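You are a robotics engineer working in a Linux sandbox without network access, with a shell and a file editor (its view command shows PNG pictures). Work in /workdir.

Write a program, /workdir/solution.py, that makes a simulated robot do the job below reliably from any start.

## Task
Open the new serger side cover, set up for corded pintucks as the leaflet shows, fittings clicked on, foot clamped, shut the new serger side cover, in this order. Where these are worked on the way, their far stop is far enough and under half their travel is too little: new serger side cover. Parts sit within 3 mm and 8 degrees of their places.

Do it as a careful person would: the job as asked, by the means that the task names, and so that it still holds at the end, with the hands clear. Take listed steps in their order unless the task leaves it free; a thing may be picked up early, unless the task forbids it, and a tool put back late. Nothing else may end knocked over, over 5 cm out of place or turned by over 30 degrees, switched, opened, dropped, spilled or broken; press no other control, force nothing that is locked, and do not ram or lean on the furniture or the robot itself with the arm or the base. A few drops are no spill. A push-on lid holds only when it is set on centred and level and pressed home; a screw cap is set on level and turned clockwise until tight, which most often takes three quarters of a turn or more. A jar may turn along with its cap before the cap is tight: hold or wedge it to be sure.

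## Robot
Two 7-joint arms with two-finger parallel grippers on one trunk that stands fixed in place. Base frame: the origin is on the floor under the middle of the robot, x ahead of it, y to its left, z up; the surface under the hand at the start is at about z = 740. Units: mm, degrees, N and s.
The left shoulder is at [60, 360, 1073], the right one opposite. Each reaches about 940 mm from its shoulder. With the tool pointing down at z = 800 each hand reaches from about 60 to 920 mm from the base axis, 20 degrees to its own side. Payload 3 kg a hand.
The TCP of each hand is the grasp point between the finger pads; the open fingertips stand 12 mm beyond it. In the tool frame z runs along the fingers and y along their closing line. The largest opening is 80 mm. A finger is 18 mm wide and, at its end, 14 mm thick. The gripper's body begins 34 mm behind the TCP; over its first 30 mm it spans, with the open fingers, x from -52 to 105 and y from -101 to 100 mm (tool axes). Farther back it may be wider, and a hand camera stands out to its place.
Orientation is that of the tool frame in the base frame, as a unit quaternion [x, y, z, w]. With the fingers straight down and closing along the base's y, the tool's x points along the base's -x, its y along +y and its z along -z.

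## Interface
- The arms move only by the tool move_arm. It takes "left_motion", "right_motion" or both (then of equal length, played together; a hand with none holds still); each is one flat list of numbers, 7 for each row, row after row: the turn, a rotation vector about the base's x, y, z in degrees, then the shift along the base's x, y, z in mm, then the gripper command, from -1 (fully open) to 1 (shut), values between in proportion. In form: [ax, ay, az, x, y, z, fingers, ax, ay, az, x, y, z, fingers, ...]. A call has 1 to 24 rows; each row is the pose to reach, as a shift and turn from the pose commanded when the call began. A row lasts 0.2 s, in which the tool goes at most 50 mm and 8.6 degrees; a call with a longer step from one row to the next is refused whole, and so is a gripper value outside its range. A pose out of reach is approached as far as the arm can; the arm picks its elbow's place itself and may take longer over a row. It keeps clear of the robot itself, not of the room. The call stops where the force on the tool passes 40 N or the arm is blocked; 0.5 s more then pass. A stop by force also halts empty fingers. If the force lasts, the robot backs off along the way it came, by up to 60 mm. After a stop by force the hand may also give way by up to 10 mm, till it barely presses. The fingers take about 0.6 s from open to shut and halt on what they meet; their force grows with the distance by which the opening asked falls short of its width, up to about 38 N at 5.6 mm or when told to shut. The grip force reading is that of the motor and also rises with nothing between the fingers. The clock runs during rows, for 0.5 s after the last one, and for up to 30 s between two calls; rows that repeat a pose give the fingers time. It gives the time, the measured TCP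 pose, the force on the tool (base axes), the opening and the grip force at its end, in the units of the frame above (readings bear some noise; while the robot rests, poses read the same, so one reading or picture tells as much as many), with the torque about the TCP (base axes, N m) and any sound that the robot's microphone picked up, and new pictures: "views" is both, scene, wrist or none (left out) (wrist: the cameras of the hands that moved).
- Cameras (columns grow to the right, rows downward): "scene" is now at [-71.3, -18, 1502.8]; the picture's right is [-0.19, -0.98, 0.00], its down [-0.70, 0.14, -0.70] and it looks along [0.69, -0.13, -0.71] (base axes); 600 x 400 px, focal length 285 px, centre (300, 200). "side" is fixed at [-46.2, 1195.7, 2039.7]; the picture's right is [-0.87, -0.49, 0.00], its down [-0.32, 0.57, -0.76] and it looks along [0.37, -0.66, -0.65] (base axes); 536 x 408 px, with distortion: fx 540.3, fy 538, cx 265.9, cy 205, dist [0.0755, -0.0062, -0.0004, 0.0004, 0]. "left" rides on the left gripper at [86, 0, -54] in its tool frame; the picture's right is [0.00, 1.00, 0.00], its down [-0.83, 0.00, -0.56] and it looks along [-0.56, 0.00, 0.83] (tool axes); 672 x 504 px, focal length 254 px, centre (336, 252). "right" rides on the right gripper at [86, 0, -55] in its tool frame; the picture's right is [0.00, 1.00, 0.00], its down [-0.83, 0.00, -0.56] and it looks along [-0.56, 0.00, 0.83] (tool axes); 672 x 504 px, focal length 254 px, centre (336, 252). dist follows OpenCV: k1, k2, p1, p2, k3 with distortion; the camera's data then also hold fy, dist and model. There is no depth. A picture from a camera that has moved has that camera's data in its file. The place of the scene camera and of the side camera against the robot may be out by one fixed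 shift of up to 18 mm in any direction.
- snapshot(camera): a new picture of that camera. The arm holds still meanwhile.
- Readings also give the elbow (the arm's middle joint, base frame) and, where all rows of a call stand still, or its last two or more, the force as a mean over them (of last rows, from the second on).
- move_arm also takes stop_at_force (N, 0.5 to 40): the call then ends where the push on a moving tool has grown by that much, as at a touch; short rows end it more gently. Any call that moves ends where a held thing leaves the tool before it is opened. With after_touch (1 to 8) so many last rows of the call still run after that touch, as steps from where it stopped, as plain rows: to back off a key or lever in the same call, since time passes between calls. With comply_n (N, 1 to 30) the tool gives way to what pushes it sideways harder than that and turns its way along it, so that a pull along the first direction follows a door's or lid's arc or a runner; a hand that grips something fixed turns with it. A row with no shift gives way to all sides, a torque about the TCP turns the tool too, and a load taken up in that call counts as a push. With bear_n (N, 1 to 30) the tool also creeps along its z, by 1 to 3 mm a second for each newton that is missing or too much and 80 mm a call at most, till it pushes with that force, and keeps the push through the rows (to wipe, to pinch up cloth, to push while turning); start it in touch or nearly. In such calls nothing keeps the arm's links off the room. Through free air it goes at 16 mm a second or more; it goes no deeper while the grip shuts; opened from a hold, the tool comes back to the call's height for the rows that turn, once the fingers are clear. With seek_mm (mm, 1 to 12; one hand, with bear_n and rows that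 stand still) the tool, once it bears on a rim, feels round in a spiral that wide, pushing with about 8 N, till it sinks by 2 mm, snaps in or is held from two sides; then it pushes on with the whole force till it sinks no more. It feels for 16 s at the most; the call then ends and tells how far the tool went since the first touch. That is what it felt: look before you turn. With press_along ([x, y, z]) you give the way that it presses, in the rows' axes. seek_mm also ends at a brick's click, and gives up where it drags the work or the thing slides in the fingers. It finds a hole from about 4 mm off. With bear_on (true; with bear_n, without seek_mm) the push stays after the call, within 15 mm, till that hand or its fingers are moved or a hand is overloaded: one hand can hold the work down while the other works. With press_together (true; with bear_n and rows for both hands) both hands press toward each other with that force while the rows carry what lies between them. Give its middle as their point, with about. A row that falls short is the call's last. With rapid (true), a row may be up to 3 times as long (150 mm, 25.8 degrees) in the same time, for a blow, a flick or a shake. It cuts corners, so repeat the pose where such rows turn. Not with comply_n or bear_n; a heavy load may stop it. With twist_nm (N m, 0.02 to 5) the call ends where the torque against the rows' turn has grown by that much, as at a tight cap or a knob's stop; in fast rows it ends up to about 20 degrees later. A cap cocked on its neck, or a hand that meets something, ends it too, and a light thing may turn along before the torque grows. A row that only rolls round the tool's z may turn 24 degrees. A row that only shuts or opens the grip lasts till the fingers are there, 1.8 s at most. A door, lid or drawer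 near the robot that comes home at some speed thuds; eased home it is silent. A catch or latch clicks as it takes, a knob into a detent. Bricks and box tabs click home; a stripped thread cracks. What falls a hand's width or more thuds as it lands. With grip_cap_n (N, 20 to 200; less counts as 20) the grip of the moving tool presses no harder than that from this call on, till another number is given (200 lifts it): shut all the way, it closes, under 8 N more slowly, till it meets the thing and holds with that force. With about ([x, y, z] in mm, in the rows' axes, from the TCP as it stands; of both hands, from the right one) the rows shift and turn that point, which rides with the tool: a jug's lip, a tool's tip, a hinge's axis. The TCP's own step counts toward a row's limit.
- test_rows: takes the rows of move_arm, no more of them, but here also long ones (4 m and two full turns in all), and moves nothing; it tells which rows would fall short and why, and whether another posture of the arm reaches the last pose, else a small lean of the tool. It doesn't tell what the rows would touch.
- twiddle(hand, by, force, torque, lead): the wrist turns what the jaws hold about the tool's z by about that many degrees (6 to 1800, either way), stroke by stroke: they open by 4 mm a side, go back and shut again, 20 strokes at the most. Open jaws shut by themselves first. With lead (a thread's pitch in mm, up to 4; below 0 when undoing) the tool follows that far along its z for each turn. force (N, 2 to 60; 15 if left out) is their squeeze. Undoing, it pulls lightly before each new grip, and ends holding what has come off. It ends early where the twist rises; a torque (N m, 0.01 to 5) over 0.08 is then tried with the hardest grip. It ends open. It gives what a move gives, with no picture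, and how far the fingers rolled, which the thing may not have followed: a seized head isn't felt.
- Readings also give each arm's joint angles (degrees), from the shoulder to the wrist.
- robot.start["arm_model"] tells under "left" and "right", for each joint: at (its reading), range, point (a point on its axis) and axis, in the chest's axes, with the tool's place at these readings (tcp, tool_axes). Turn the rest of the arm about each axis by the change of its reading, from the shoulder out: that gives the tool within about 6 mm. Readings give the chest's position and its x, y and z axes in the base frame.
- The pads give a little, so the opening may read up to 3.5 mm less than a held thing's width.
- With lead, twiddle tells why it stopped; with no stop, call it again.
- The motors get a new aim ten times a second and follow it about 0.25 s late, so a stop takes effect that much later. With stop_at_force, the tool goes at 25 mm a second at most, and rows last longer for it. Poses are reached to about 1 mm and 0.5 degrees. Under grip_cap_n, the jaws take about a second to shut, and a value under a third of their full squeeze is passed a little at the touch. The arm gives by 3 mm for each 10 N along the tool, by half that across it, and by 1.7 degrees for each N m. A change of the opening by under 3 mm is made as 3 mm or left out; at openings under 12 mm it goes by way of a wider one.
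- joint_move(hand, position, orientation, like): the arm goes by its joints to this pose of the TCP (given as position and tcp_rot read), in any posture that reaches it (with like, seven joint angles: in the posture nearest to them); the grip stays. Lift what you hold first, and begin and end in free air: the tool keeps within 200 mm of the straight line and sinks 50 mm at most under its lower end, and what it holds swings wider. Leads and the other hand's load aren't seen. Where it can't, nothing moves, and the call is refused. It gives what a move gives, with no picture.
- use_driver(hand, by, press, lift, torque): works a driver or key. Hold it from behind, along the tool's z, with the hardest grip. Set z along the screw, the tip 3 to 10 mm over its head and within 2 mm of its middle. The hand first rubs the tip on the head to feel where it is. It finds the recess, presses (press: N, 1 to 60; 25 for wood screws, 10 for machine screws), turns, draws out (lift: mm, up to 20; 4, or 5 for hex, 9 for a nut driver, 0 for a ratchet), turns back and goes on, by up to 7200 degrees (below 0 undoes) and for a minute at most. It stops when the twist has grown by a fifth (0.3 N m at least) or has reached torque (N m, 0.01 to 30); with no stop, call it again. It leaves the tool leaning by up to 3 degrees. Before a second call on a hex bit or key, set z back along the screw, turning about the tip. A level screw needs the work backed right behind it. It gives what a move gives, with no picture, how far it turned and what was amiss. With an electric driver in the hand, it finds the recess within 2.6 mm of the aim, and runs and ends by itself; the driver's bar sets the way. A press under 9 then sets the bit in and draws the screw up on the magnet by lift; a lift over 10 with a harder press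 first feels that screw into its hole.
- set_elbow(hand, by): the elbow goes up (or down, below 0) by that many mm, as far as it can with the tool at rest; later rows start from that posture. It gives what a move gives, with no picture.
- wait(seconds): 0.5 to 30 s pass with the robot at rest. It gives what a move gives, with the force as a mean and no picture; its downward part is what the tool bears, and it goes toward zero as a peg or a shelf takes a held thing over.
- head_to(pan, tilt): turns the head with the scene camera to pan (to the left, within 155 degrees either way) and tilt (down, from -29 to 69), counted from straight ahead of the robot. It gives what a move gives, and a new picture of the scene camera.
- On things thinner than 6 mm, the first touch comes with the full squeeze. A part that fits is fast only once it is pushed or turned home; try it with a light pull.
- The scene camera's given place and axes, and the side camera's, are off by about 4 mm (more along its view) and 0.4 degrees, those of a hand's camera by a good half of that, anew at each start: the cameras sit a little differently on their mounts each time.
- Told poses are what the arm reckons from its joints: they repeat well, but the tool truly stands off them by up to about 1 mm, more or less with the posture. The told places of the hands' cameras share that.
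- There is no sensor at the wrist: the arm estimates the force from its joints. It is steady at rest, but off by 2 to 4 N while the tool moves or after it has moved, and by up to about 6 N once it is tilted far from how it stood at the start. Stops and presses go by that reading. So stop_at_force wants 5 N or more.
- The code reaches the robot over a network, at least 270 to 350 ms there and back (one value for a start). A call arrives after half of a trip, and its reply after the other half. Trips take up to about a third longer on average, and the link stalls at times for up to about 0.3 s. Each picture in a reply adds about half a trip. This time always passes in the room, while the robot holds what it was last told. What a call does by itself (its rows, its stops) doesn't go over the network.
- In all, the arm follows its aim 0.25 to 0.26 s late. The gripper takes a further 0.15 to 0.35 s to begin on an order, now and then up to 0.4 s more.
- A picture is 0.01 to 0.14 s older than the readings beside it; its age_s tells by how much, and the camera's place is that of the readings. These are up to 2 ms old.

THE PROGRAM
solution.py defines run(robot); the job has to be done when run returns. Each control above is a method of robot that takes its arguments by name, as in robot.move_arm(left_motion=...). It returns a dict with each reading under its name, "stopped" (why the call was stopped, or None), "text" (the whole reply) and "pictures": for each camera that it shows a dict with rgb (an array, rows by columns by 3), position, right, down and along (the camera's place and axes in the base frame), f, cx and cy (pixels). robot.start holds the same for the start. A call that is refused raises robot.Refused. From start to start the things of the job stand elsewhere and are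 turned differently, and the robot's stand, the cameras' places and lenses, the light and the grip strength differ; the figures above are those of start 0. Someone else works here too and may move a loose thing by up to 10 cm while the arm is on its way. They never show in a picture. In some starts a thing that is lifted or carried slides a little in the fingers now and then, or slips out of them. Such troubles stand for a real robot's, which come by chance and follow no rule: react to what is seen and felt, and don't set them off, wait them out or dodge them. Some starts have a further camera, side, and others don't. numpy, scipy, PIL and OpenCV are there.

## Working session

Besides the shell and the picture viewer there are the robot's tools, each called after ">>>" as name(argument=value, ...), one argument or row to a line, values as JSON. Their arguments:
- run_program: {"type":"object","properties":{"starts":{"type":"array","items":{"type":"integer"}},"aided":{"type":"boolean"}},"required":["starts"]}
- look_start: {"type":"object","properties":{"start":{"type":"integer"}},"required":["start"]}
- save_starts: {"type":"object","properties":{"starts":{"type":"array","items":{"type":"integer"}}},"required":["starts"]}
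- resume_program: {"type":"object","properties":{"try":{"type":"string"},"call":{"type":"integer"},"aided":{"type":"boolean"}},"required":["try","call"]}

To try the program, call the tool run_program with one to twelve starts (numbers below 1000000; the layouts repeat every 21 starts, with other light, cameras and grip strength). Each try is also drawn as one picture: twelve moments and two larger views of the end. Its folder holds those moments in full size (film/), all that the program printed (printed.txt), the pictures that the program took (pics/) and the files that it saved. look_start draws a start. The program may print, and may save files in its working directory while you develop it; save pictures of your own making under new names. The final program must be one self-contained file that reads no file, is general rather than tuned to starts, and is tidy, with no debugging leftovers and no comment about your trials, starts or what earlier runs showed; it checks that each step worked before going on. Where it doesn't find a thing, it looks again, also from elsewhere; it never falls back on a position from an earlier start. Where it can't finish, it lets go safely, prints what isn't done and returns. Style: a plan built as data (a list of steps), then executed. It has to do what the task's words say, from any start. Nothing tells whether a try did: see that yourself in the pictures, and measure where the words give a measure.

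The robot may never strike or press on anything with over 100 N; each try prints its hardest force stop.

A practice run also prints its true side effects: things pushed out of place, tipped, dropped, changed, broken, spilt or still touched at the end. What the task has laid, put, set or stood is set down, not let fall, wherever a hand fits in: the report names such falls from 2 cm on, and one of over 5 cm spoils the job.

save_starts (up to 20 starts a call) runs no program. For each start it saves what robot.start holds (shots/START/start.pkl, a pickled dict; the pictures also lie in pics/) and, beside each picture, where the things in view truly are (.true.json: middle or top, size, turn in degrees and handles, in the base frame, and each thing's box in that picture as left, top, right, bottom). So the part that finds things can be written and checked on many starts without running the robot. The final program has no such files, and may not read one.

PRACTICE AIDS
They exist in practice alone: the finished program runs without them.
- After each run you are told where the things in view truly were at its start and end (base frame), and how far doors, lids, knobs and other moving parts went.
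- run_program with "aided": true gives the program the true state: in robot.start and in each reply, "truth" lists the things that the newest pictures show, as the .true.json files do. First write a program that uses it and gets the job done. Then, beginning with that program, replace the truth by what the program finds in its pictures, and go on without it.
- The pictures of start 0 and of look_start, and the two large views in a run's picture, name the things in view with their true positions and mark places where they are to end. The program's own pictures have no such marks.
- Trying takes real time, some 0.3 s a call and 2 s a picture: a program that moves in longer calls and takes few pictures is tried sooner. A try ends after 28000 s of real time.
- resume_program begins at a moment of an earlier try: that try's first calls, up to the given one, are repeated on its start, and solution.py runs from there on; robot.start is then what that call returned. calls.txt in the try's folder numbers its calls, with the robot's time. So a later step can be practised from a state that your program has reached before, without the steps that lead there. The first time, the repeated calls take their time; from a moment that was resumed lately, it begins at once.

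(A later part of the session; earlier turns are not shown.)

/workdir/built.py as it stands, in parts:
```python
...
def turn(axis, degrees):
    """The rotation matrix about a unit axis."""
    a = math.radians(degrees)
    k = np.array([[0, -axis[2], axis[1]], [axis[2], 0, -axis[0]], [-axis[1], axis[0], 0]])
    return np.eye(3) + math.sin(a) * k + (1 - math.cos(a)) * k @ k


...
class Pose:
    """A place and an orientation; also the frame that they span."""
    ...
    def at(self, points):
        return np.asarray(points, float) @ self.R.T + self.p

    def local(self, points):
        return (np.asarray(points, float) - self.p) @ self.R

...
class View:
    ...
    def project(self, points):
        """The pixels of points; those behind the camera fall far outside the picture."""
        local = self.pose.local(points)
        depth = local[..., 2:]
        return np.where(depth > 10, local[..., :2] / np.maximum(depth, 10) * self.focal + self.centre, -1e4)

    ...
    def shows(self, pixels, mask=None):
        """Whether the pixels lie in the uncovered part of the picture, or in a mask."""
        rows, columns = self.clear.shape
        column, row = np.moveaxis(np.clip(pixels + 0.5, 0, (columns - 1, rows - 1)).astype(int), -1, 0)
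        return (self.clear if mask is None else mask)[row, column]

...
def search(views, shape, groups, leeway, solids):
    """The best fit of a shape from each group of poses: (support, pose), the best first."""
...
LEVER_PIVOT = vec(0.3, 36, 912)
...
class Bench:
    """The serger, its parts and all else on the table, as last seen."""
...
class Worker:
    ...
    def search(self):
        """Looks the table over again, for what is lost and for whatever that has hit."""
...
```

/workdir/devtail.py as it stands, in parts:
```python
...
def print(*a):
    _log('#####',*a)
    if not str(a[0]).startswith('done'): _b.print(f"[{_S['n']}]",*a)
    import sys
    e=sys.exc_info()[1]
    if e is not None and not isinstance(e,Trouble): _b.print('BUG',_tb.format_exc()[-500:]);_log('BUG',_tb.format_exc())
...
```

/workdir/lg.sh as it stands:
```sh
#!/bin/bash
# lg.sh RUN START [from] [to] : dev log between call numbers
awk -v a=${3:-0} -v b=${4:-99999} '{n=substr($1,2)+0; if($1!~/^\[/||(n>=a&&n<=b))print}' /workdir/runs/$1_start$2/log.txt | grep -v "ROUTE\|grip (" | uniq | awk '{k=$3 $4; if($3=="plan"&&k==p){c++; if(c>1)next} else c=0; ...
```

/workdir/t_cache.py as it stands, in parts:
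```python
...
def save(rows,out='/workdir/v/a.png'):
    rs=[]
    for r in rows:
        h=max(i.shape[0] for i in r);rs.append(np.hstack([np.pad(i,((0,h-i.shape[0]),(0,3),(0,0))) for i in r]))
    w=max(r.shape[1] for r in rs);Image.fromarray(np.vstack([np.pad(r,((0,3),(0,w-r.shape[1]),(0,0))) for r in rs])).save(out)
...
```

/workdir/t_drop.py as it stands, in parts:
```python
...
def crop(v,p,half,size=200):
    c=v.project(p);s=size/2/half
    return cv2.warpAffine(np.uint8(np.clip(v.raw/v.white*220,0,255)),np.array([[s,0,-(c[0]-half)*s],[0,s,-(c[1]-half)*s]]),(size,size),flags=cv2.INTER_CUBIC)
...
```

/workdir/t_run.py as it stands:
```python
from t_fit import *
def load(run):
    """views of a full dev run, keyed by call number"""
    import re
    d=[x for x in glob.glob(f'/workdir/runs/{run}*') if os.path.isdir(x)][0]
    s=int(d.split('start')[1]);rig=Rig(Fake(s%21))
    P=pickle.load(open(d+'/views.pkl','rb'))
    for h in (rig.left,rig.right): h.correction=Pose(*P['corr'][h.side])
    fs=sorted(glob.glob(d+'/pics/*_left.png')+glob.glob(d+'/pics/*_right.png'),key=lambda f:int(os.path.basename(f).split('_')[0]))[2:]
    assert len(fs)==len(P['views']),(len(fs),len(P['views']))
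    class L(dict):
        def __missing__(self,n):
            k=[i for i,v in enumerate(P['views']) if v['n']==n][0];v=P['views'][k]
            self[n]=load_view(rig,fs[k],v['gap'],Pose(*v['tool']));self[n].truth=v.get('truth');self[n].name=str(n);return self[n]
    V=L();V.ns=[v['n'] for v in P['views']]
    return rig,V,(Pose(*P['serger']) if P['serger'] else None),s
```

```bash
cd /workdir && export OMP_NUM_THREADS=1 && cat > t_tmp.py <<'EOF'
from t_run import *
import sys
out=[]
for run in sys.argv[1:]:
    rig,V,F,s=load(run)
    b=Bench(); b.serger=F
    k0=F.at(Pose(LEVER_PIVOT,turn(Y,0)).at((-23,0,0))); k1=F.at(Pose(LEVER_PIVOT,turn(Y,-50)).at((-23,0,0)))
    P=pickle.load(open(glob.glob(f'/workdir/runs/{run}*')[0]+'/views.pkl','rb'))
    for v in P['views']:
        n=v['n']
        vw=V[n]
        px=vw.project(np.array([k0,k1]))
        if vw.shows(px).all() and (px>0).all():
            print(run,n,vw.hand.side,px.round().tolist(),F.local(vw.pose.p).round().tolist())
        del V[n]
EOF
python t_tmp.py 057_start155
```

```text
057_start155 4 left [[202.0, 147.0], [211.0, 148.0]] [-42.0, 255.0, 1260.0]
057_start155 7 left [[369.0, 117.0], [368.0, 116.0]] [-189.0, 11.0, 1217.0]
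057_start155 10 left [[324.0, 77.0], [325.0, 89.0]] [120.0, 51.0, 1297.0]
057_start155 13 left [[146.0, 223.0], [157.0, 217.0]] [236.0, 339.0, 1237.0]
057_start155 15 left [[222.0, 310.0], [230.0, 302.0]] [303.0, 159.0, 1263.0]
057_start155 21 right [[645.0, 82.0], [631.0, 83.0]] [-280.0, -217.0, 1220.0]
057_start155 29 right [[533.0, 343.0], [526.0, 338.0]] [-183.0, -806.0, 1241.0]
057_start155 63 left [[534.0, 344.0], [514.0, 314.0]] [-167.0, -69.0, 929.0]
057_start155 277 right [[93.0, 274.0], [101.0, 257.0]] [245.0, -164.0, 1094.0]
057_start155 283 right [[80.0, 285.0], [88.0, 267.0]] [247.0, -162.0, 1077.0]
057_start155 305 right [[373.0, 385.0], [367.0, 374.0]] [170.0, -427.0, 1078.0]
057_start155 318 right [[572.0, 288.0], [555.0, 282.0]] [102.0, -328.0, 1161.0]
057_start155 324 right [[579.0, 295.0], [562.0, 289.0]] [101.0, -329.0, 1150.0]
057_start155 343 right [[624.0, 169.0], [599.0, 170.0]] [81.0, -235.0, 1161.0]
057_start155 349 right [[636.0, 172.0], [609.0, 174.0]] [81.0, -235.0, 1150.0]
057_start155 352 right [[648.0, 448.0], [626.0, 433.0]] [-61.0, -480.0, 1031.0]
057_start155 363 right [[488.0, 365.0], [478.0, 357.0]] [123.0, -417.0, 1162.0]
057_start155 369 right [[494.0, 374.0], [484.0, 365.0]] [122.0, -418.0, 1150.0]
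057_start155 390 right [[283.0, 95.0], [290.0, 106.0]] [57.0, -348.0, 1156.0]
057_start155 396 right [[281.0, 85.0], [288.0, 96.0]] [57.0, -348.0, 1140.0]
057_start155 425 right [[452.0, 328.0], [445.0, 319.0]] [18.0, -434.0, 1062.0]
057_start155 437 right [[450.0, 316.0], [442.0, 307.0]] [19.0, -432.0, 1082.0]
057_start155 457 right [[554.0, 249.0], [565.0, 245.0]] [173.0, -414.0, 1336.0]
057_start155 460 right [[545.0, 251.0], [555.0, 247.0]] [171.0, -415.0, 1325.0]
057_start155 466 right [[509.0, 235.0], [518.0, 231.0]] [163.0, -467.0, 1281.0]
057_start155 476 right [[253.0, 68.0], [259.0, 73.0]] [84.0, -327.0, 1456.0]
057_start155 503 right [[251.0, 66.0], [258.0, 71.0]] [84.0, -326.0, 1457.0]
```

```bash
cd /workdir && ls runs/054_start134/film runs/059_start155/film | tr '\n' ' '; python - <<'EOF'
from PIL import Image
import glob
fs=sorted(glob.glob('/workdir/runs/057_start155/film/*.png'))
o=Image.new('RGB',(1280,800))
for k,f in enumerate([fs[5],fs[6],fs[7],fs[11]]):
    o.paste(Image.open(f),((k%2)*640,(k//2)*400))
o.save('/workdir/v/a.png')
EOF
```

```text
runs/054_start134/film: 00_0s.png 01_38s.png 02_114s.png 03_161s.png 04_256s.png 05_358s.png 06_548s.png 07_754s.png 08_930s.png 09_1089s.png 10_1339s.png 11_1523s.png  runs/059_start155/film: 00_0s.png 01_33s.png 02_98s.png 03_141s.png 04_199s.png 05_278s.png 06_384s.png 07_537s.png 08_740s.png 09_869s.png 10_1018s.png 11_1079s.png 
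```

View /workdir/v/a.png

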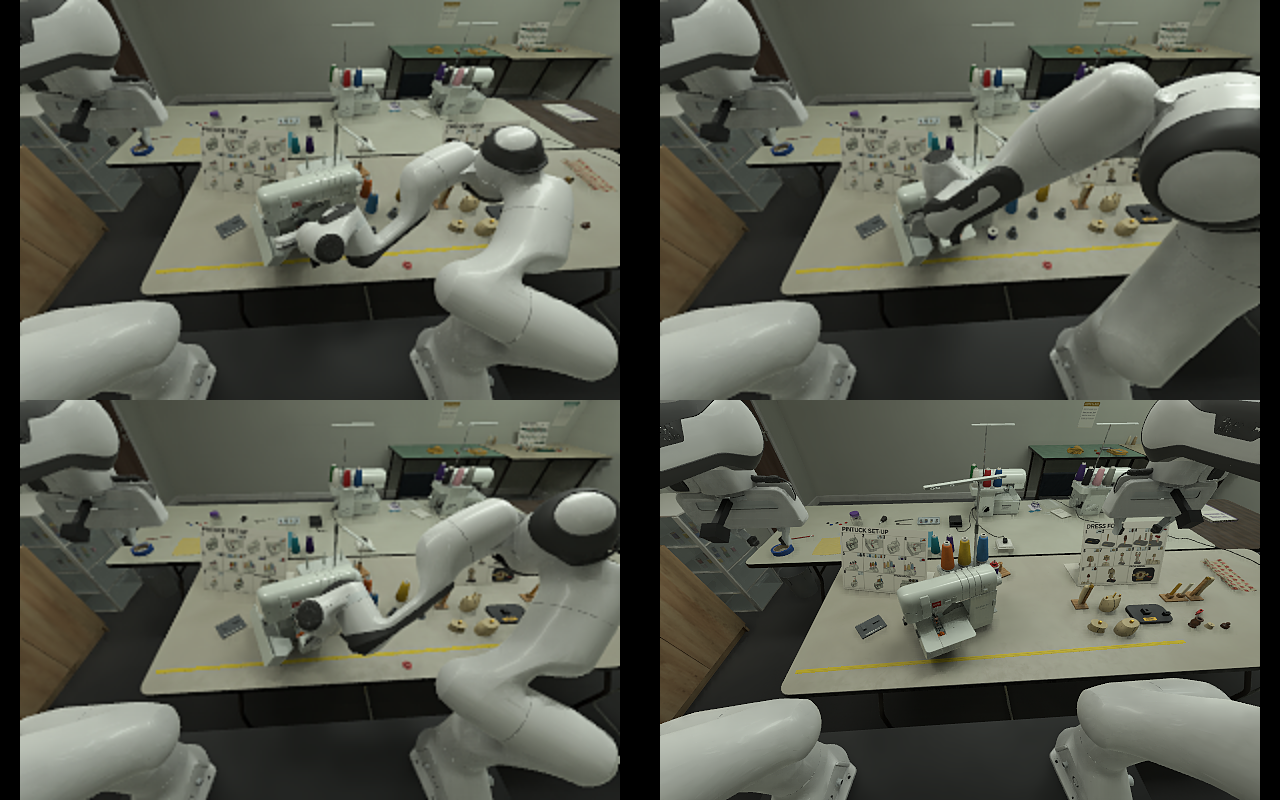

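```bash
cd /workdir && python - <<'EOF'
from PIL import Image, ImageDraw
import glob
fs=['runs/057_start155/film/00_0s.png','runs/057_start155/film/11_1086s.png','runs/059_start155/film/11_1079s.png']
o=Image.new('RGB',(1350,540))
for k,f in enumerate(fs):
    o.paste(Image.open(f).crop((248,185,298,245)).resize((450,540),Image.BICUBIC),(k*450,0))
o.save('/workdir/v/a.png')
EOF
```

```text
(no output)
```

View /workdir/v/a.png

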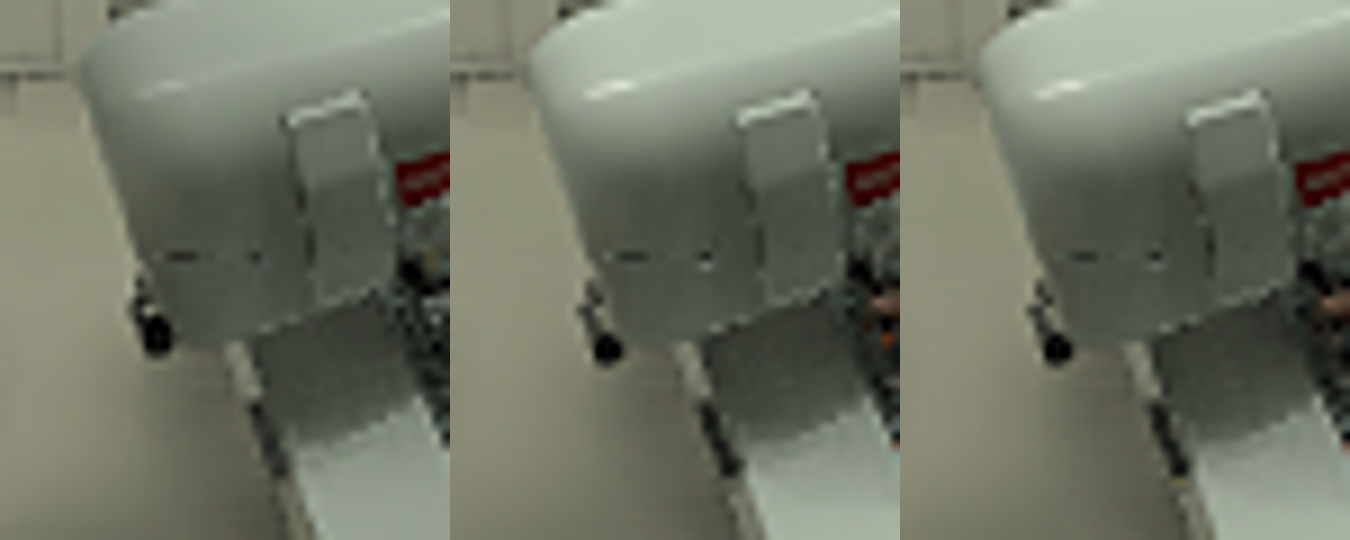

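```bash
cd /workdir; N=40 ./lg.sh 057 156 172 200; echo; N=30 ./lg.sh 057 157 280 305; echo; grep -n "F \[" runs/057_start149/log.txt | python -c "
import sys,re
for l in sys.stdin:
    m=re.search(r'F \[(.*?)\]',l); f=[float(x) for x in m.group(1).split(',')]
    if sum(x*x for x in f)**.5>13: print(l[:230].rstrip())
"
```

```text
[173 t376]   look right [-115.4, -70.1, 924.8] az 20 tilt 0 gap 79.8
[173 t376]   plate [0.8, -0.0, -0.2] yaw -0.1 lean 0
[173 t376]   at plate foot [-29.4, -70.3, 855.0] -87.7
[173 t376] ##### done: try the foot with a light pull
[175 t378]   look right [-115.4, -70.1, 924.8] az 20 tilt 0 gap 79.8
[175 t378]   plate [0.7, 0.0, -0.3] yaw -0.1 lean 0
[175 t378]   at plate guide [-116.8, -118.5, 855.0] -41.2
[183 t393]   call move_arm right [-114.4, -122.8, 875.7] F [0.7, 1.4, 0.3] gap 14.5 [] stopped in row 8 (right hand): the force 
[183 t393]   touch short 4.0 [-114.4, -122.8, 875.7]
[185 t396]   call move_arm right [-113.9, -122.4, 876.1] F [0.7, 2.1, 1.8] gap 12.8 [] stopped in row 1 (right hand): the force on the tool passed its limit at 40 N (the readings a
[187 t398] ##### trouble: click the guide into its pocket: the fingers have missed the guide
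[192 t407]   look right [-115.3, -70.1, 924.4] az 20 tilt -0 gap 80.0
[192 t407]   plate [1.0, 0.0, -0.5] yaw -0.0 lean 0
[192 t407]   at plate guide [-115.9, -118.8, 855.0] -40.5
[200 t422]   call move_arm right [-112.8, -122.5, 876.0] F [0.7, 2.4, 0.2] gap 13.6 [] stopped in row 7 (right hand): the force 
[200 t422]   touch short 4.6 [-112.8, -122.5, 876.0]

[281 t629]   look right [-114.9, -70.3, 924.6] az 20 tilt 0 gap 79.9
[281 t629]   plate [1.1, 0.5, -0.1] yaw -0.2 lean 0
[281 t629]   at plate guide [-116.6, -119.1, 855.0] -40.9
[290 t647]   call move_arm right [-114.4, -122.0, 876.3] F [-1.3, -1.1, 2.7] gap 13.9 [] stopped in row 7 (right hand): the force 
[290 t647]   touch short 4.4 [-114.4, -122.0, 876.3]
[292 t650]   call move_arm right [-113.2, -122.3, 877.2] F [-2.3, -1.6, 0.1] gap 9.5 [] stopped in row 1 (right hand): the force on the tool passed its limit at 40 N (the readings 
[292 t650]   HOLD guide 9.5
[296 t657]   call move_arm right [-75.2, -69.5, 872.6] F [-3.3, -2.1, 0.1] gap 9.5 [] stopped in row 5 (right hand): the force 
[296 t657]   touch short 4.7 [-75.2, -69.5, 872.6]
[296 t657]   set_down height 1.7
[302 t668]   call move_arm right [-74.7, -69.4, 880.8] F [-2.9, -0.2, 0.3] gap 0.0 [] stopped in row 8 (right hand): the force 
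[303 t670]   call move_arm right [-74.9, -69.0, 880.7] F [-3.2, -2.2, 2.5] gap 0.0 [] stopped in row 5 (right hand): the force 
[303 t670]   touch short 5.1 [-74.9, -69.0, 880.7]

118:[202 t427]   call move_arm right [-75.3, -70.7, 878.2] F [-0.5, -3.8, 24.6] gap 0.0 ['heard: snap']
269:[409 t907]   call move_arm right [54.6, -339.4, 1003.3] F [-7.7, 0.5, 16.6] gap 19.2 ['heard: snap']
309:[471 t1052]   call move_arm right [91.0, -277.6, 1300.6] F [1.4, -0.9, 21.0] gap 0.0 ['heard: snap']
```

```bash
cd /workdir && cat devtail.py | head -90
```

```text
# ---- dev logging
import pickle as _pickle, time as _time, traceback as _tb, builtins as _b
_LOG=open('log.txt','w');_VIEWS=[];_S={'n':0,'job':None}
def _r(x,n=1): return np.round(np.asarray(x,float),n).tolist()
def _log(*a):
    j=_S['job'];_b.print(f"[{_S['n']} t{j.rig.reply.get('time',0):.0f}]" if j else '',*a,file=_LOG,flush=True)
def print(*a):
    _log('#####',*a)
    if not str(a[0]).startswith('done'): _b.print(f"[{_S['n']}]",*a)
    import sys
    e=sys.exc_info()[1]
    if e is not None and not isinstance(e,Trouble): _b.print('BUG',_tb.format_exc()[-500:]);_log('BUG',_tb.format_exc())
def tilt_of(R): return math.degrees(math.atan2(-R[2, 0], -R[2, 2]))
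Hand.azimuth=lambda self,R: self.middle + wrapped(heading(R[:, 1]) - 90.0 - self.middle)
def _loc(p):
    F=_S['job'].bench.serger
    return _r(F.local(p) if F else p)
def _pp(P):
    if P is None: return None
    F=_S['job'].bench.serger
    return f"{_loc(P.p)} yaw {wrapped(P.yaw-(F.yaw if F else 0)):.1f} lean {math.degrees(math.acos(np.clip(P.R[2,2],-1,1))):.0f}"
def _wrap(cls,name,post):
    f=getattr(cls,name)
    def g(self,*a,**k):
        t=_time.process_time();out=f(self,*a,**k);post(self,out,_time.process_time()-t,*a,**k);return out
    setattr(cls,name,g)
_call=Rig.call
def _c(self,control,**k):
    n=len(self.sounds);_S['n']+=1
    try: out=_call(self,control,**k)
    except Trouble as t:
        h=self.left if k.get('hand')=='left' else self.right;_log('  REFUSED',str(t)[:70],_r(h.pose.p,0),_r(h.joints,0),_r(k.get('position',0),0),_r(k.get('like',0),0));raise
    if self.halt or len(self.sounds)>n or control not in('move_arm','joint_move') or 'seek_mm' in k:
        h=self.left if 'left_motion' in k or k.get('hand')=='left' else self.right
        _log('  call',control,h.side,_loc(h.pose.p),'F',_r(h.force),'gap',h.gap,self.sounds[n:],(self.halt or '')[:(220 if '40 N' in (self.halt or '') else 40)],[l for l in out['text'].splitlines() if l.split(':')[0].split('_')[0].split()[0] not in('left','right','time','chest','head','stopped','heard')][:3] if 'seek_mm' in k else '')
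    return out
Rig.call=_c
def _look(h,v,t):
    _VIEWS.append(dict(n=_S['n'],side=h.side,tool=(h.pose.p,h.pose.R),gap=h.gap,truth=h.rig.reply.get('truth')));_log('  look',h.side,_loc(h.pose.p),f'az {h.azimuth(h.pose.R):.0f} tilt {tilt_of(h.pose.R):.0f} gap {h.gap}')
_wrap(Hand,'look',_look)
_wrap(Hand,'touch',lambda h,o,t,*a,**k:_log('  touch short',_r(o),_loc(h.pose.p)))
_wrap(Hand,'press',lambda h,o,t,*a,**k:_log('  press',o,_loc(h.pose.p)))
_wrap(Hand,'grip',lambda h,o,t,*a,**k:_log('  grip',a,h.gap))
_wrap(Hand,'plan',lambda h,o,t,s,g,*a,**k:(o is None or t>2) and _log('  plan',h.side,_loc(g.p),f'az {h.azimuth(g.R):.0f} tilt {tilt_of(g.R):.0f}',o and (len(o),sum(x[2]>FREE for x in o)),f'{t:.1f}s',_r(h.joints,0)))
_wrap(Worker,'set_down',lambda w,o,t,*a,**k:_log('  set_down height',_r(o)))
_wrap(Worker,'feel_in',lambda w,o,t,*a,**k:_log('  feel_in height',_r(o)))
_wrap(Bench,'find',lambda b,o,t,p,*a,**k:_log('  find',p.name,o,_pp(p.pose),f'{t:.1f}s'))
_wrap(Bench,'find_serger',lambda b,o,t,*a,**k:_log('  serger',b.serger and (_r(b.serger.p),_r(b.serger.yaw,2))))
_meas=Bench.measure
def _m(b,p,views,*a,**k):
    before=p.pose;o=_meas(b,p,views,*a,**k)
    import sys
    if sys._getframe(1).f_code.co_name!='review' or not o: _log('  measure',sys._getframe(1).f_code.co_name,p.name,o,_pp(p.pose),'by',_r(p.pose.p-before.p),_r(fit(views,p.kind.shape,p.pose,(0,)*6,reaches=(2,))[1],2))
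    return o
Bench.measure=_m
_chk=Hold.check
def _ck(h):
    s=h.pose;o=_chk(h);_VIEWS[-1]['hold']=(h.part.name,s.p,s.R)
    if h.pose is not s: _log('  SLID in hand',_r(h.pose.p-s.p),_r(rotation_vector(h.pose.R@s.R.T)))
    return o
Hold.check=_ck
_wrap(Job,'see_at_plate',lambda j,o,t,h,p:_log('  at plate',p.name,_r(o.p),_r(o.yaw)))
_wrap(Bench,'find_plate',lambda b,o,t,v:_log('  plate',_pp(b.plate)))
def _tl(R): return round(math.copysign(math.degrees(math.acos(-R[2,2])),tilt_of(R)))
_wrap(Chooser,'next_leg',lambda c,o,t,*a:_log('  move',o.part.name,o.take.hand.side,'tilt',_tl(o.take.pose.R),_tl(o.leave.pose.R),'az',round(o.take.hand.azimuth(o.take.pose.R)),round(o.take.hand.azimuth(o.leave.pose.R)),'room',round(o.take.score),round(o.leave.score),_r(o.take.loaded[0],0),o.leave.spot.ground[0],_pp(o.leave.place),'offset',_r(o.leave.spot.offset.p[2]),_r(rotation_vector(o.leave.spot.offset.R),0),f'{t:.0f}s'))
_wrap(Bench,'candidates',lambda b,o,t,p,v,pl,f=False:f and _log('  candidates',p.name,len(v),[_pp(x) for x in o[:4]],f'{t:.0f}s'))
_wrap(Hand,'take_route',lambda h,o,t,s,r:len(h.load) and _log('  carried',len(r),'top',round(max(x.pose.p[2] for x in r)),'edge',round(min(x.pose.p[0] for x in r)-h.rig.table_edge)))
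_play=Hand.play
def _p(h,poses,**k):
    q0=h.joints;q=h.chain.follow(poses,q0);q=q[0,-1] if len(q) else None
    o=_play(h,poses,**k)
    if o and (q is None or np.abs(q-h.joints).max()>4): _log('  JOINTS',h.side,len(poses),_r(q0,0),'->',_r(h.joints,0),'model',q is not None and _r(q,0))
    return o
Hand.play=_p
_wrap(Hand,'take_route',lambda h,o,t,s,r:np.abs(h.joints-r[-1].posture).max()>4 and _log('  ROUTE END',h.side,_r(h.joints,0),'planned',_r(r[-1].posture,0)))
_hi=Hold.__init__
def _hin(h,*a): _hi(h,*a);_log('  HOLD',h.part.name,h.gap)
Hold.__init__=_hin
import zlib as _z, base64 as _b64
_RESUME=None
def _flat(x):
    if isinstance(x,Pose): return ('POSE',x.p.tolist(),x.R.tolist())
    if isinstance(x,Part): return ('PART',x.name)
    if isinstance(x,Hand): return ('HAND',x.side)
    if isinstance(x,dict): return {k:_flat(v) for k,v in x.items()}
    if type(x) in (list,tuple): return type(x)(_flat(v) for v in x)
    return x
def _unflat(x,j):
```

```bash
cd /workdir && grep "call \|#####\|REFUSED" runs/057_start149/log.txt | cut -c1-150 | sed 's/stopped in row/s/; s/(right hand): the force//; s/(left hand): the force//; s/call move_arm//' | head -90
```

```text
[30 t54] ##### done: look the table over
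[60 t143]    left [-70.0, -70.7, 870.0] F [-0.5, 0.5, 1.2] gap 17.8 [] s 7   
[63 t148] ##### done: lay the foot ready on the needle plate
[93 t210]    left [-115.1, -119.2, 872.6] F [-2.7, 0.7, 1.6] gap 8.9 [] s 7   
[96 t215] ##### done: lay the guide ready on the bed
[109 t247] ##### done: open the side cover
[122 t276]    right [-81.8, -70.1, 869.6] F [3.5, -0.7, 2.0] gap 29.6 [] s 9  
[138 t307] ##### done: slide the foot under the presser bar
[145 t324]    left [-27.9, 47.2, 916.9] F [-3.2, 0.1, 0.1] gap 0.0 ['heard: click']  
[148 t329] ##### done: clamp the foot with the lever
[159 t351]    right [-48.1, -70.8, 869.8] F [3.9, 0.2, 1.8] gap 30.3 [] s 10 (right hand): the forc 
[173 t375] ##### done: try the foot with a light pull
[184 t396]    right [-113.4, -122.5, 875.8] F [1.0, -0.5, 3.2] gap 14.4 [] s 8  
[190 t408]    right [-76.1, -71.0, 871.9] F [0.3, -0.4, 1.8] gap 9.6 [] s 6  
[196 t418]    right [-75.6, -71.1, 879.9] F [2.4, -2.2, 1.2] gap 0.0 [] s 8  
[197 t420]    right [-75.4, -70.7, 879.9] F [2.3, -2.2, 1.7] gap 0.0 [] s 6  
[202 t427]    right [-75.3, -70.7, 878.2] F [-0.5, -3.8, 24.6] gap 0.0 ['heard: snap']  
[205 t432] ##### done: click the guide into its pocket
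[231 t515] ##### done: put a cone holder on the middle pin
[252 t565]    right [152.5, -187.0, 982.0] F [0.6, -1.2, 2.5] gap 27.8 [] s 19 (right hand): the forc 
[255 t570] ##### done: put a cone holder on the left pin
[275 t614]    right [147.5, -333.8, 1049.7] F [1.1, -0.8, 0.1] gap 27.8 [] s 1  
[276 t616]    right [146.7, -334.2, 1047.8] F [0.2, -1.5, 0.9] gap 27.8 [] s 3  
[277 t617]    right [146.8, -333.7, 1047.9] F [0.3, 0.0, 2.5] gap 27.8 [] s 1  
[279 t625]    right [149.6, -334.5, 981.8] F [-0.7, -1.4, 1.2] gap 27.8 [] s 2 (right hand): it sank a ['the right tool went
[280 t626]    right [148.9, -334.9, 982.2] F [-1.4, -2.1, 1.0] gap 27.8 [] s 2  
[283 t631] ##### done: put a cone holder on the right pin
[308 t691] ##### done: put the yellow cone on the middle pin
[335 t748] ##### done: put the orange cone on the left pin
[356 t792]    right [146.3, -336.3, 1040.7] F [-0.2, -2.0, 3.5] gap 39.2 [] s 18 (right hand): the forc 
[359 t797] ##### done: put the blue cone on the right pin
[370 t828]    right [-153.9, -325.4, 818.9] F [1.8, 1.4, 1.9] gap 51.4 [] s 4  
[371 t829]    right [-153.3, -325.0, 811.5] F [1.9, 2.0, 1.7] gap 51.4 [] s 4  
[383 t858]    right [55.1, -343.1, 982.7] F [-0.5, -2.9, 1.7] gap 41.1 [] s 19 (right hand): the forc 
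[386 t863] ##### done: put the cord reel on the front pin
[405 t901]    right [54.5, -339.9, 1004.5] F [-1.5, 0.1, 2.2] gap 19.2 [] s 9  
[409 t907]    right [54.6, -339.4, 1003.3] F [-7.7, 0.5, 16.6] gap 19.2 ['heard: snap']  
[413 t913] ##### done: click the cap on over the reel
[440 t991]    right [93.4, -343.2, 1283.2] F [3.0, -0.5, 1.7] gap 8.1 [] s 13 (right hand): the forc 
[452 t1015] ##### done: stand the thread bar in the mast
[458 t1027] ##### done: turn the bar's long arm to the left
[466 t1044]    right [94.2, -278.6, 1302.1] F [3.3, -1.9, 4.2] gap 0.0 [] s 7  
[471 t1052]    right [91.0, -277.6, 1300.6] F [1.4, -0.9, 21.0] gap 0.0 ['heard: snap']  
[483 t1074] ##### done: click the bar home
[493 t1099]    left [-30.9, 14.6, 836.2] F [-8.7, -3.4, 4.1] gap 40.0 ['heard: click']  
[495 t1103] ##### done: shut the side cover
[498 t1110] ##### done: take the hands clear
```

```bash
cd /workdir && cat src/a_math.py src/c_scene.py | cut -c1-130
```

```text
"""Sets a serger up for corded pintucks with two arms.

Lengths are in mm, angles in degrees, forces in N. Places on the serger are given in its own
frame (u to its back, v to its left, z up from the floor), whose origin is on the side cover's hinge.
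"""
import collections
import contextlib
import copy
import functools
import itertools
import math
import re

import cv2
import numpy as np
from scipy import ndimage
from scipy.optimize import least_squares
from scipy.sparse.csgraph import dijkstra
from scipy.spatial import cKDTree, distance_matrix
from scipy.spatial.transform import Rotation

X, Y, Z = np.eye(3)
TABLE = 740.0
CHANCE = np.random.default_rng(1)


class Trouble(Exception):
    """A step did not do what it should."""


class Refusal(Trouble):
    """The robot hasn't begun on an order."""


# ---------------------------------------------------------------- geometry

def vec(*values):
    return np.array(values, float)


def unit(v):
    v = np.asarray(v, float)
    return v / np.linalg.norm(v, axis=-1, keepdims=True)


def turn(axis, degrees):
    """The rotation matrix about a unit axis."""
    a = math.radians(degrees)
    k = np.array([[0, -axis[2], axis[1]], [axis[2], 0, -axis[0]], [-axis[1], axis[0], 0]])
    return np.eye(3) + math.sin(a) * k + (1 - math.cos(a)) * k @ k


def rotation_vector(matrix):
    """Axis times angle, in degrees."""
    return np.degrees(cv2.Rodrigues(np.ascontiguousarray(matrix))[0].ravel())


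def from_vector(degrees):
    return cv2.Rodrigues(np.radians(np.asarray(degrees, float)))[0]


def heading(v):
    return math.degrees(math.atan2(v[1], v[0]))


def wrapped(degrees):
    return (degrees + 180.0) % 360.0 - 180.0


def corners(low, high):
    return np.array(list(itertools.product(*zip(low, high))), float)


def rings(*profile, count=28):
    """The corners of a round piece, from (radius, height) pairs."""
    around = np.arange(count) * 2 * math.pi / count
    return np.array([(r * math.cos(a), r * math.sin(a), z) for r, z in profile for a in around])


def grid(low, high, spacing):
    x, y = np.meshgrid(*[np.arange(a, b + spacing / 2, spacing) for a, b in zip(low[:2], high[:2])], indexing="ij")
    return np.stack([x, y, 0 * x], -1)


class Pose:
    """A place and an orientation; also the frame that they span."""

    def __init__(self, p, R=np.eye(3)):
        self.p, self.R = np.array(p, float), np.array(R, float)

    def __matmul__(self, other):
        return Pose(self.at(other.p), self.R @ other.R)

    def at(self, points):
        return np.asarray(points, float) @ self.R.T + self.p

    def local(self, points):
        return (np.asarray(points, float) - self.p) @ self.R

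    def inverse(self):
        return Pose(-self.p @ self.R, self.R.T)

    def shifted(self, by):
        return Pose(self.p + by, self.R)

    def backed(self, by):
        return self.shifted(-by * self.R[:, 2])

    @property
    def upright(self):
        return self.R[2, 2] > 0.95

    @property
    def yaw(self):
        return heading(self.R[:, 0])


ORIGIN = Pose((0, 0, 0))


def level(x, y, z, yaw=0.0):
    return Pose((x, y, z), turn(Z, yaw))


def pointing(azimuth, tilt):
    """Tool axes with a level closing line, the fingers tilted from straight down toward the azimuth.

    The camera is under the fingers when the tilt is positive, and over them when it is negative.
    """
    return turn(Z, azimuth) @ turn(Y, 180.0 - tilt)


def placed(R, point, tip):
    """The tool pose that brings a spot of the tool to a point."""
    return Pose(point - R @ vec(*tip), R)


def tipped(point, azimuth, tilt):
    """The tool's pose with the fingers leaning toward the azimuth, and the lower edge of their tips at a point."""
    return placed(pointing(azimuth + 180 * (tilt < 0), tilt), point, (math.copysign(9, tilt), 0, 12))


def spun(pose, degrees, centre):
    """A pose turned about the upright line through a point."""
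    return Pose(centre, turn(Z, degrees)) @ pose.shifted(-centre)


def all_round(pose, centre, step):
    return [spun(pose, yaw, centre) for yaw in range(0, 360, step)]


def between(a, b, step=45.0, swing=8.0, fewest=1):
    """Poses along the straight way from a to b, without a."""
    w = rotation_vector(b.R @ a.R.T)
    n = max(fewest, math.ceil(np.linalg.norm(b.p - a.p) / step), math.ceil(np.linalg.norm(w) / swing))
    return [Pose(a.p + (b.p - a.p) * k / n, from_vector(w * k / n) @ a.R) for k in range(1, n + 1)]


def sweep(way, step=20.0, swing=6.0):
    """The same along a way from pose to pose, with its start."""
    return [way[0], *(pose for a, b in zip(way, way[1:]) for pose in between(a, b, step, swing))]



# ---------------------------------------------------------------- things in the way

def joined(a, b):
    """The signed distance to a corner, from the signed distances to its two faces."""
    return np.hypot(np.maximum(a, 0), np.maximum(b, 0)) + np.minimum(np.maximum(a, b), 0)


class Solid:
    """Something that fills part of the box of the given half sizes round its frame's origin."""

    def __init__(self, frame, half):
        self.frame, self.half = frame, vec(*half)
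        reach = np.abs(frame.R) @ self.half
        self.low, self.high = frame.p - reach, frame.p + reach

    def moved(self, pose):
        other = copy.copy(self)
        Solid.__init__(other, pose @ self.frame, self.half)
        return other

    def corners(self):
        return self.frame.at(corners(-self.half, self.half))


class Block(Solid):
    """A box between two corners, its edges along y rounded."""

    def __init__(self, low, high, rounding=0.0):
        super().__init__(Pose((vec(*low) + high) / 2), (vec(*high) - low) / 2)
        self.rounding = rounding

    def distance(self, points):
        d = np.abs(self.frame.local(points)) - self.half
        return joined(joined(d[..., 0] + self.rounding, d[..., 2] + self.rounding) - self.rounding, d[..., 1])

    def balls(self):
        return carried(ball_box(-self.half, self.half, min(*self.half, 4), 10), self.frame)


class Post(Solid):
    """A cylinder or cone on its foot."""

    def __init__(self, foot, height, radius, top_radius=None):
        self.radii = radius, top_radius or radius
        super().__init__(Pose(vec(*foot) + height / 2 * Z), (max(self.radii), max(self.radii), height / 2))

    def radius(self, z):
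        return np.interp(z, (-self.half[2], self.half[2]), self.radii)

    def distance(self, points):
        x, y, z = np.moveaxis(self.frame.local(points), -1, 0)
        return joined(np.hypot(x, y) - self.radius(z), np.abs(z) - self.half[2])

    def balls(self):
        size = min(*self.half, 3)
        heights = np.linspace(size - self.half[2], self.half[2] - size, math.ceil((self.half[2] - size) / 6) + 1)
        points = rings(*[(self.radius(z) - size, z) for z in heights], count=1 if self.half[0] <= size else 14)
        return np.c_[self.frame.at(points), np.full(len(points), size)]


class Relief:
    """Things of no known shape, given as heights over a grid on the table."""

    def __init__(self, cells, heights):
        self.spacing = cells[1, 0, 0] - cells[0, 0, 0]
        self.low, self.high = cells[0, 0] + TABLE * Z, cells[-1, -1] + max(heights.max(), TABLE) * Z
        levels = np.arange(TABLE, self.high[2] + 80, self.spacing)
        self.field = ndimage.distance_transform_edt(levels > heights[..., None], self.spacing) - self.spacing / 2

    def distance(self, points):
        return ndimage.map_coordinates(self.field, (points - self.low).T / self.spacing, order=1, mode="nearest")


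class Balls:
    """A body made of balls."""

    def __init__(self, balls):
        self.balls = balls
        self.low, self.high = (balls[:, :3] - balls[:, 3:]).min(0), (balls[:, :3] + balls[:, 3:]).max(0)

    def distance(self, points):
        return (np.linalg.norm(points[:, None] - self.balls[:, :3], axis=-1) - self.balls[:, 3]).min(1)


def clearance(solids, balls, enough=40.0):
    """The least distance from balls (one set, or a stack of sets) to the solids."""
    balls = np.asarray(balls)
    flat = balls.reshape(-1, 4)
    least = np.full(len(flat), enough)
    low, high = flat[:, :3] - flat[:, 3:] - enough, flat[:, :3] + flat[:, 3:] + enough
    lowest, highest = low.min(0, initial=np.inf), high.max(0, initial=-np.inf)
    for solid in solids:
        if (solid.low < highest).all() and (solid.high > lowest).all():
            near = np.flatnonzero(((low < solid.high) & (high > solid.low)).all(1))
            least[near] = np.minimum(least[near], solid.distance(flat[near, :3]) - flat[near, 3])
    return least.reshape(balls.shape[:-1]).min(-1)


def distances(solids, points, enough=40.0):
    """The distance from each of the points to the solids."""
    return clearance(solids, np.insert(points, 3, 0, axis=-1)[..., None, :], enough)
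```

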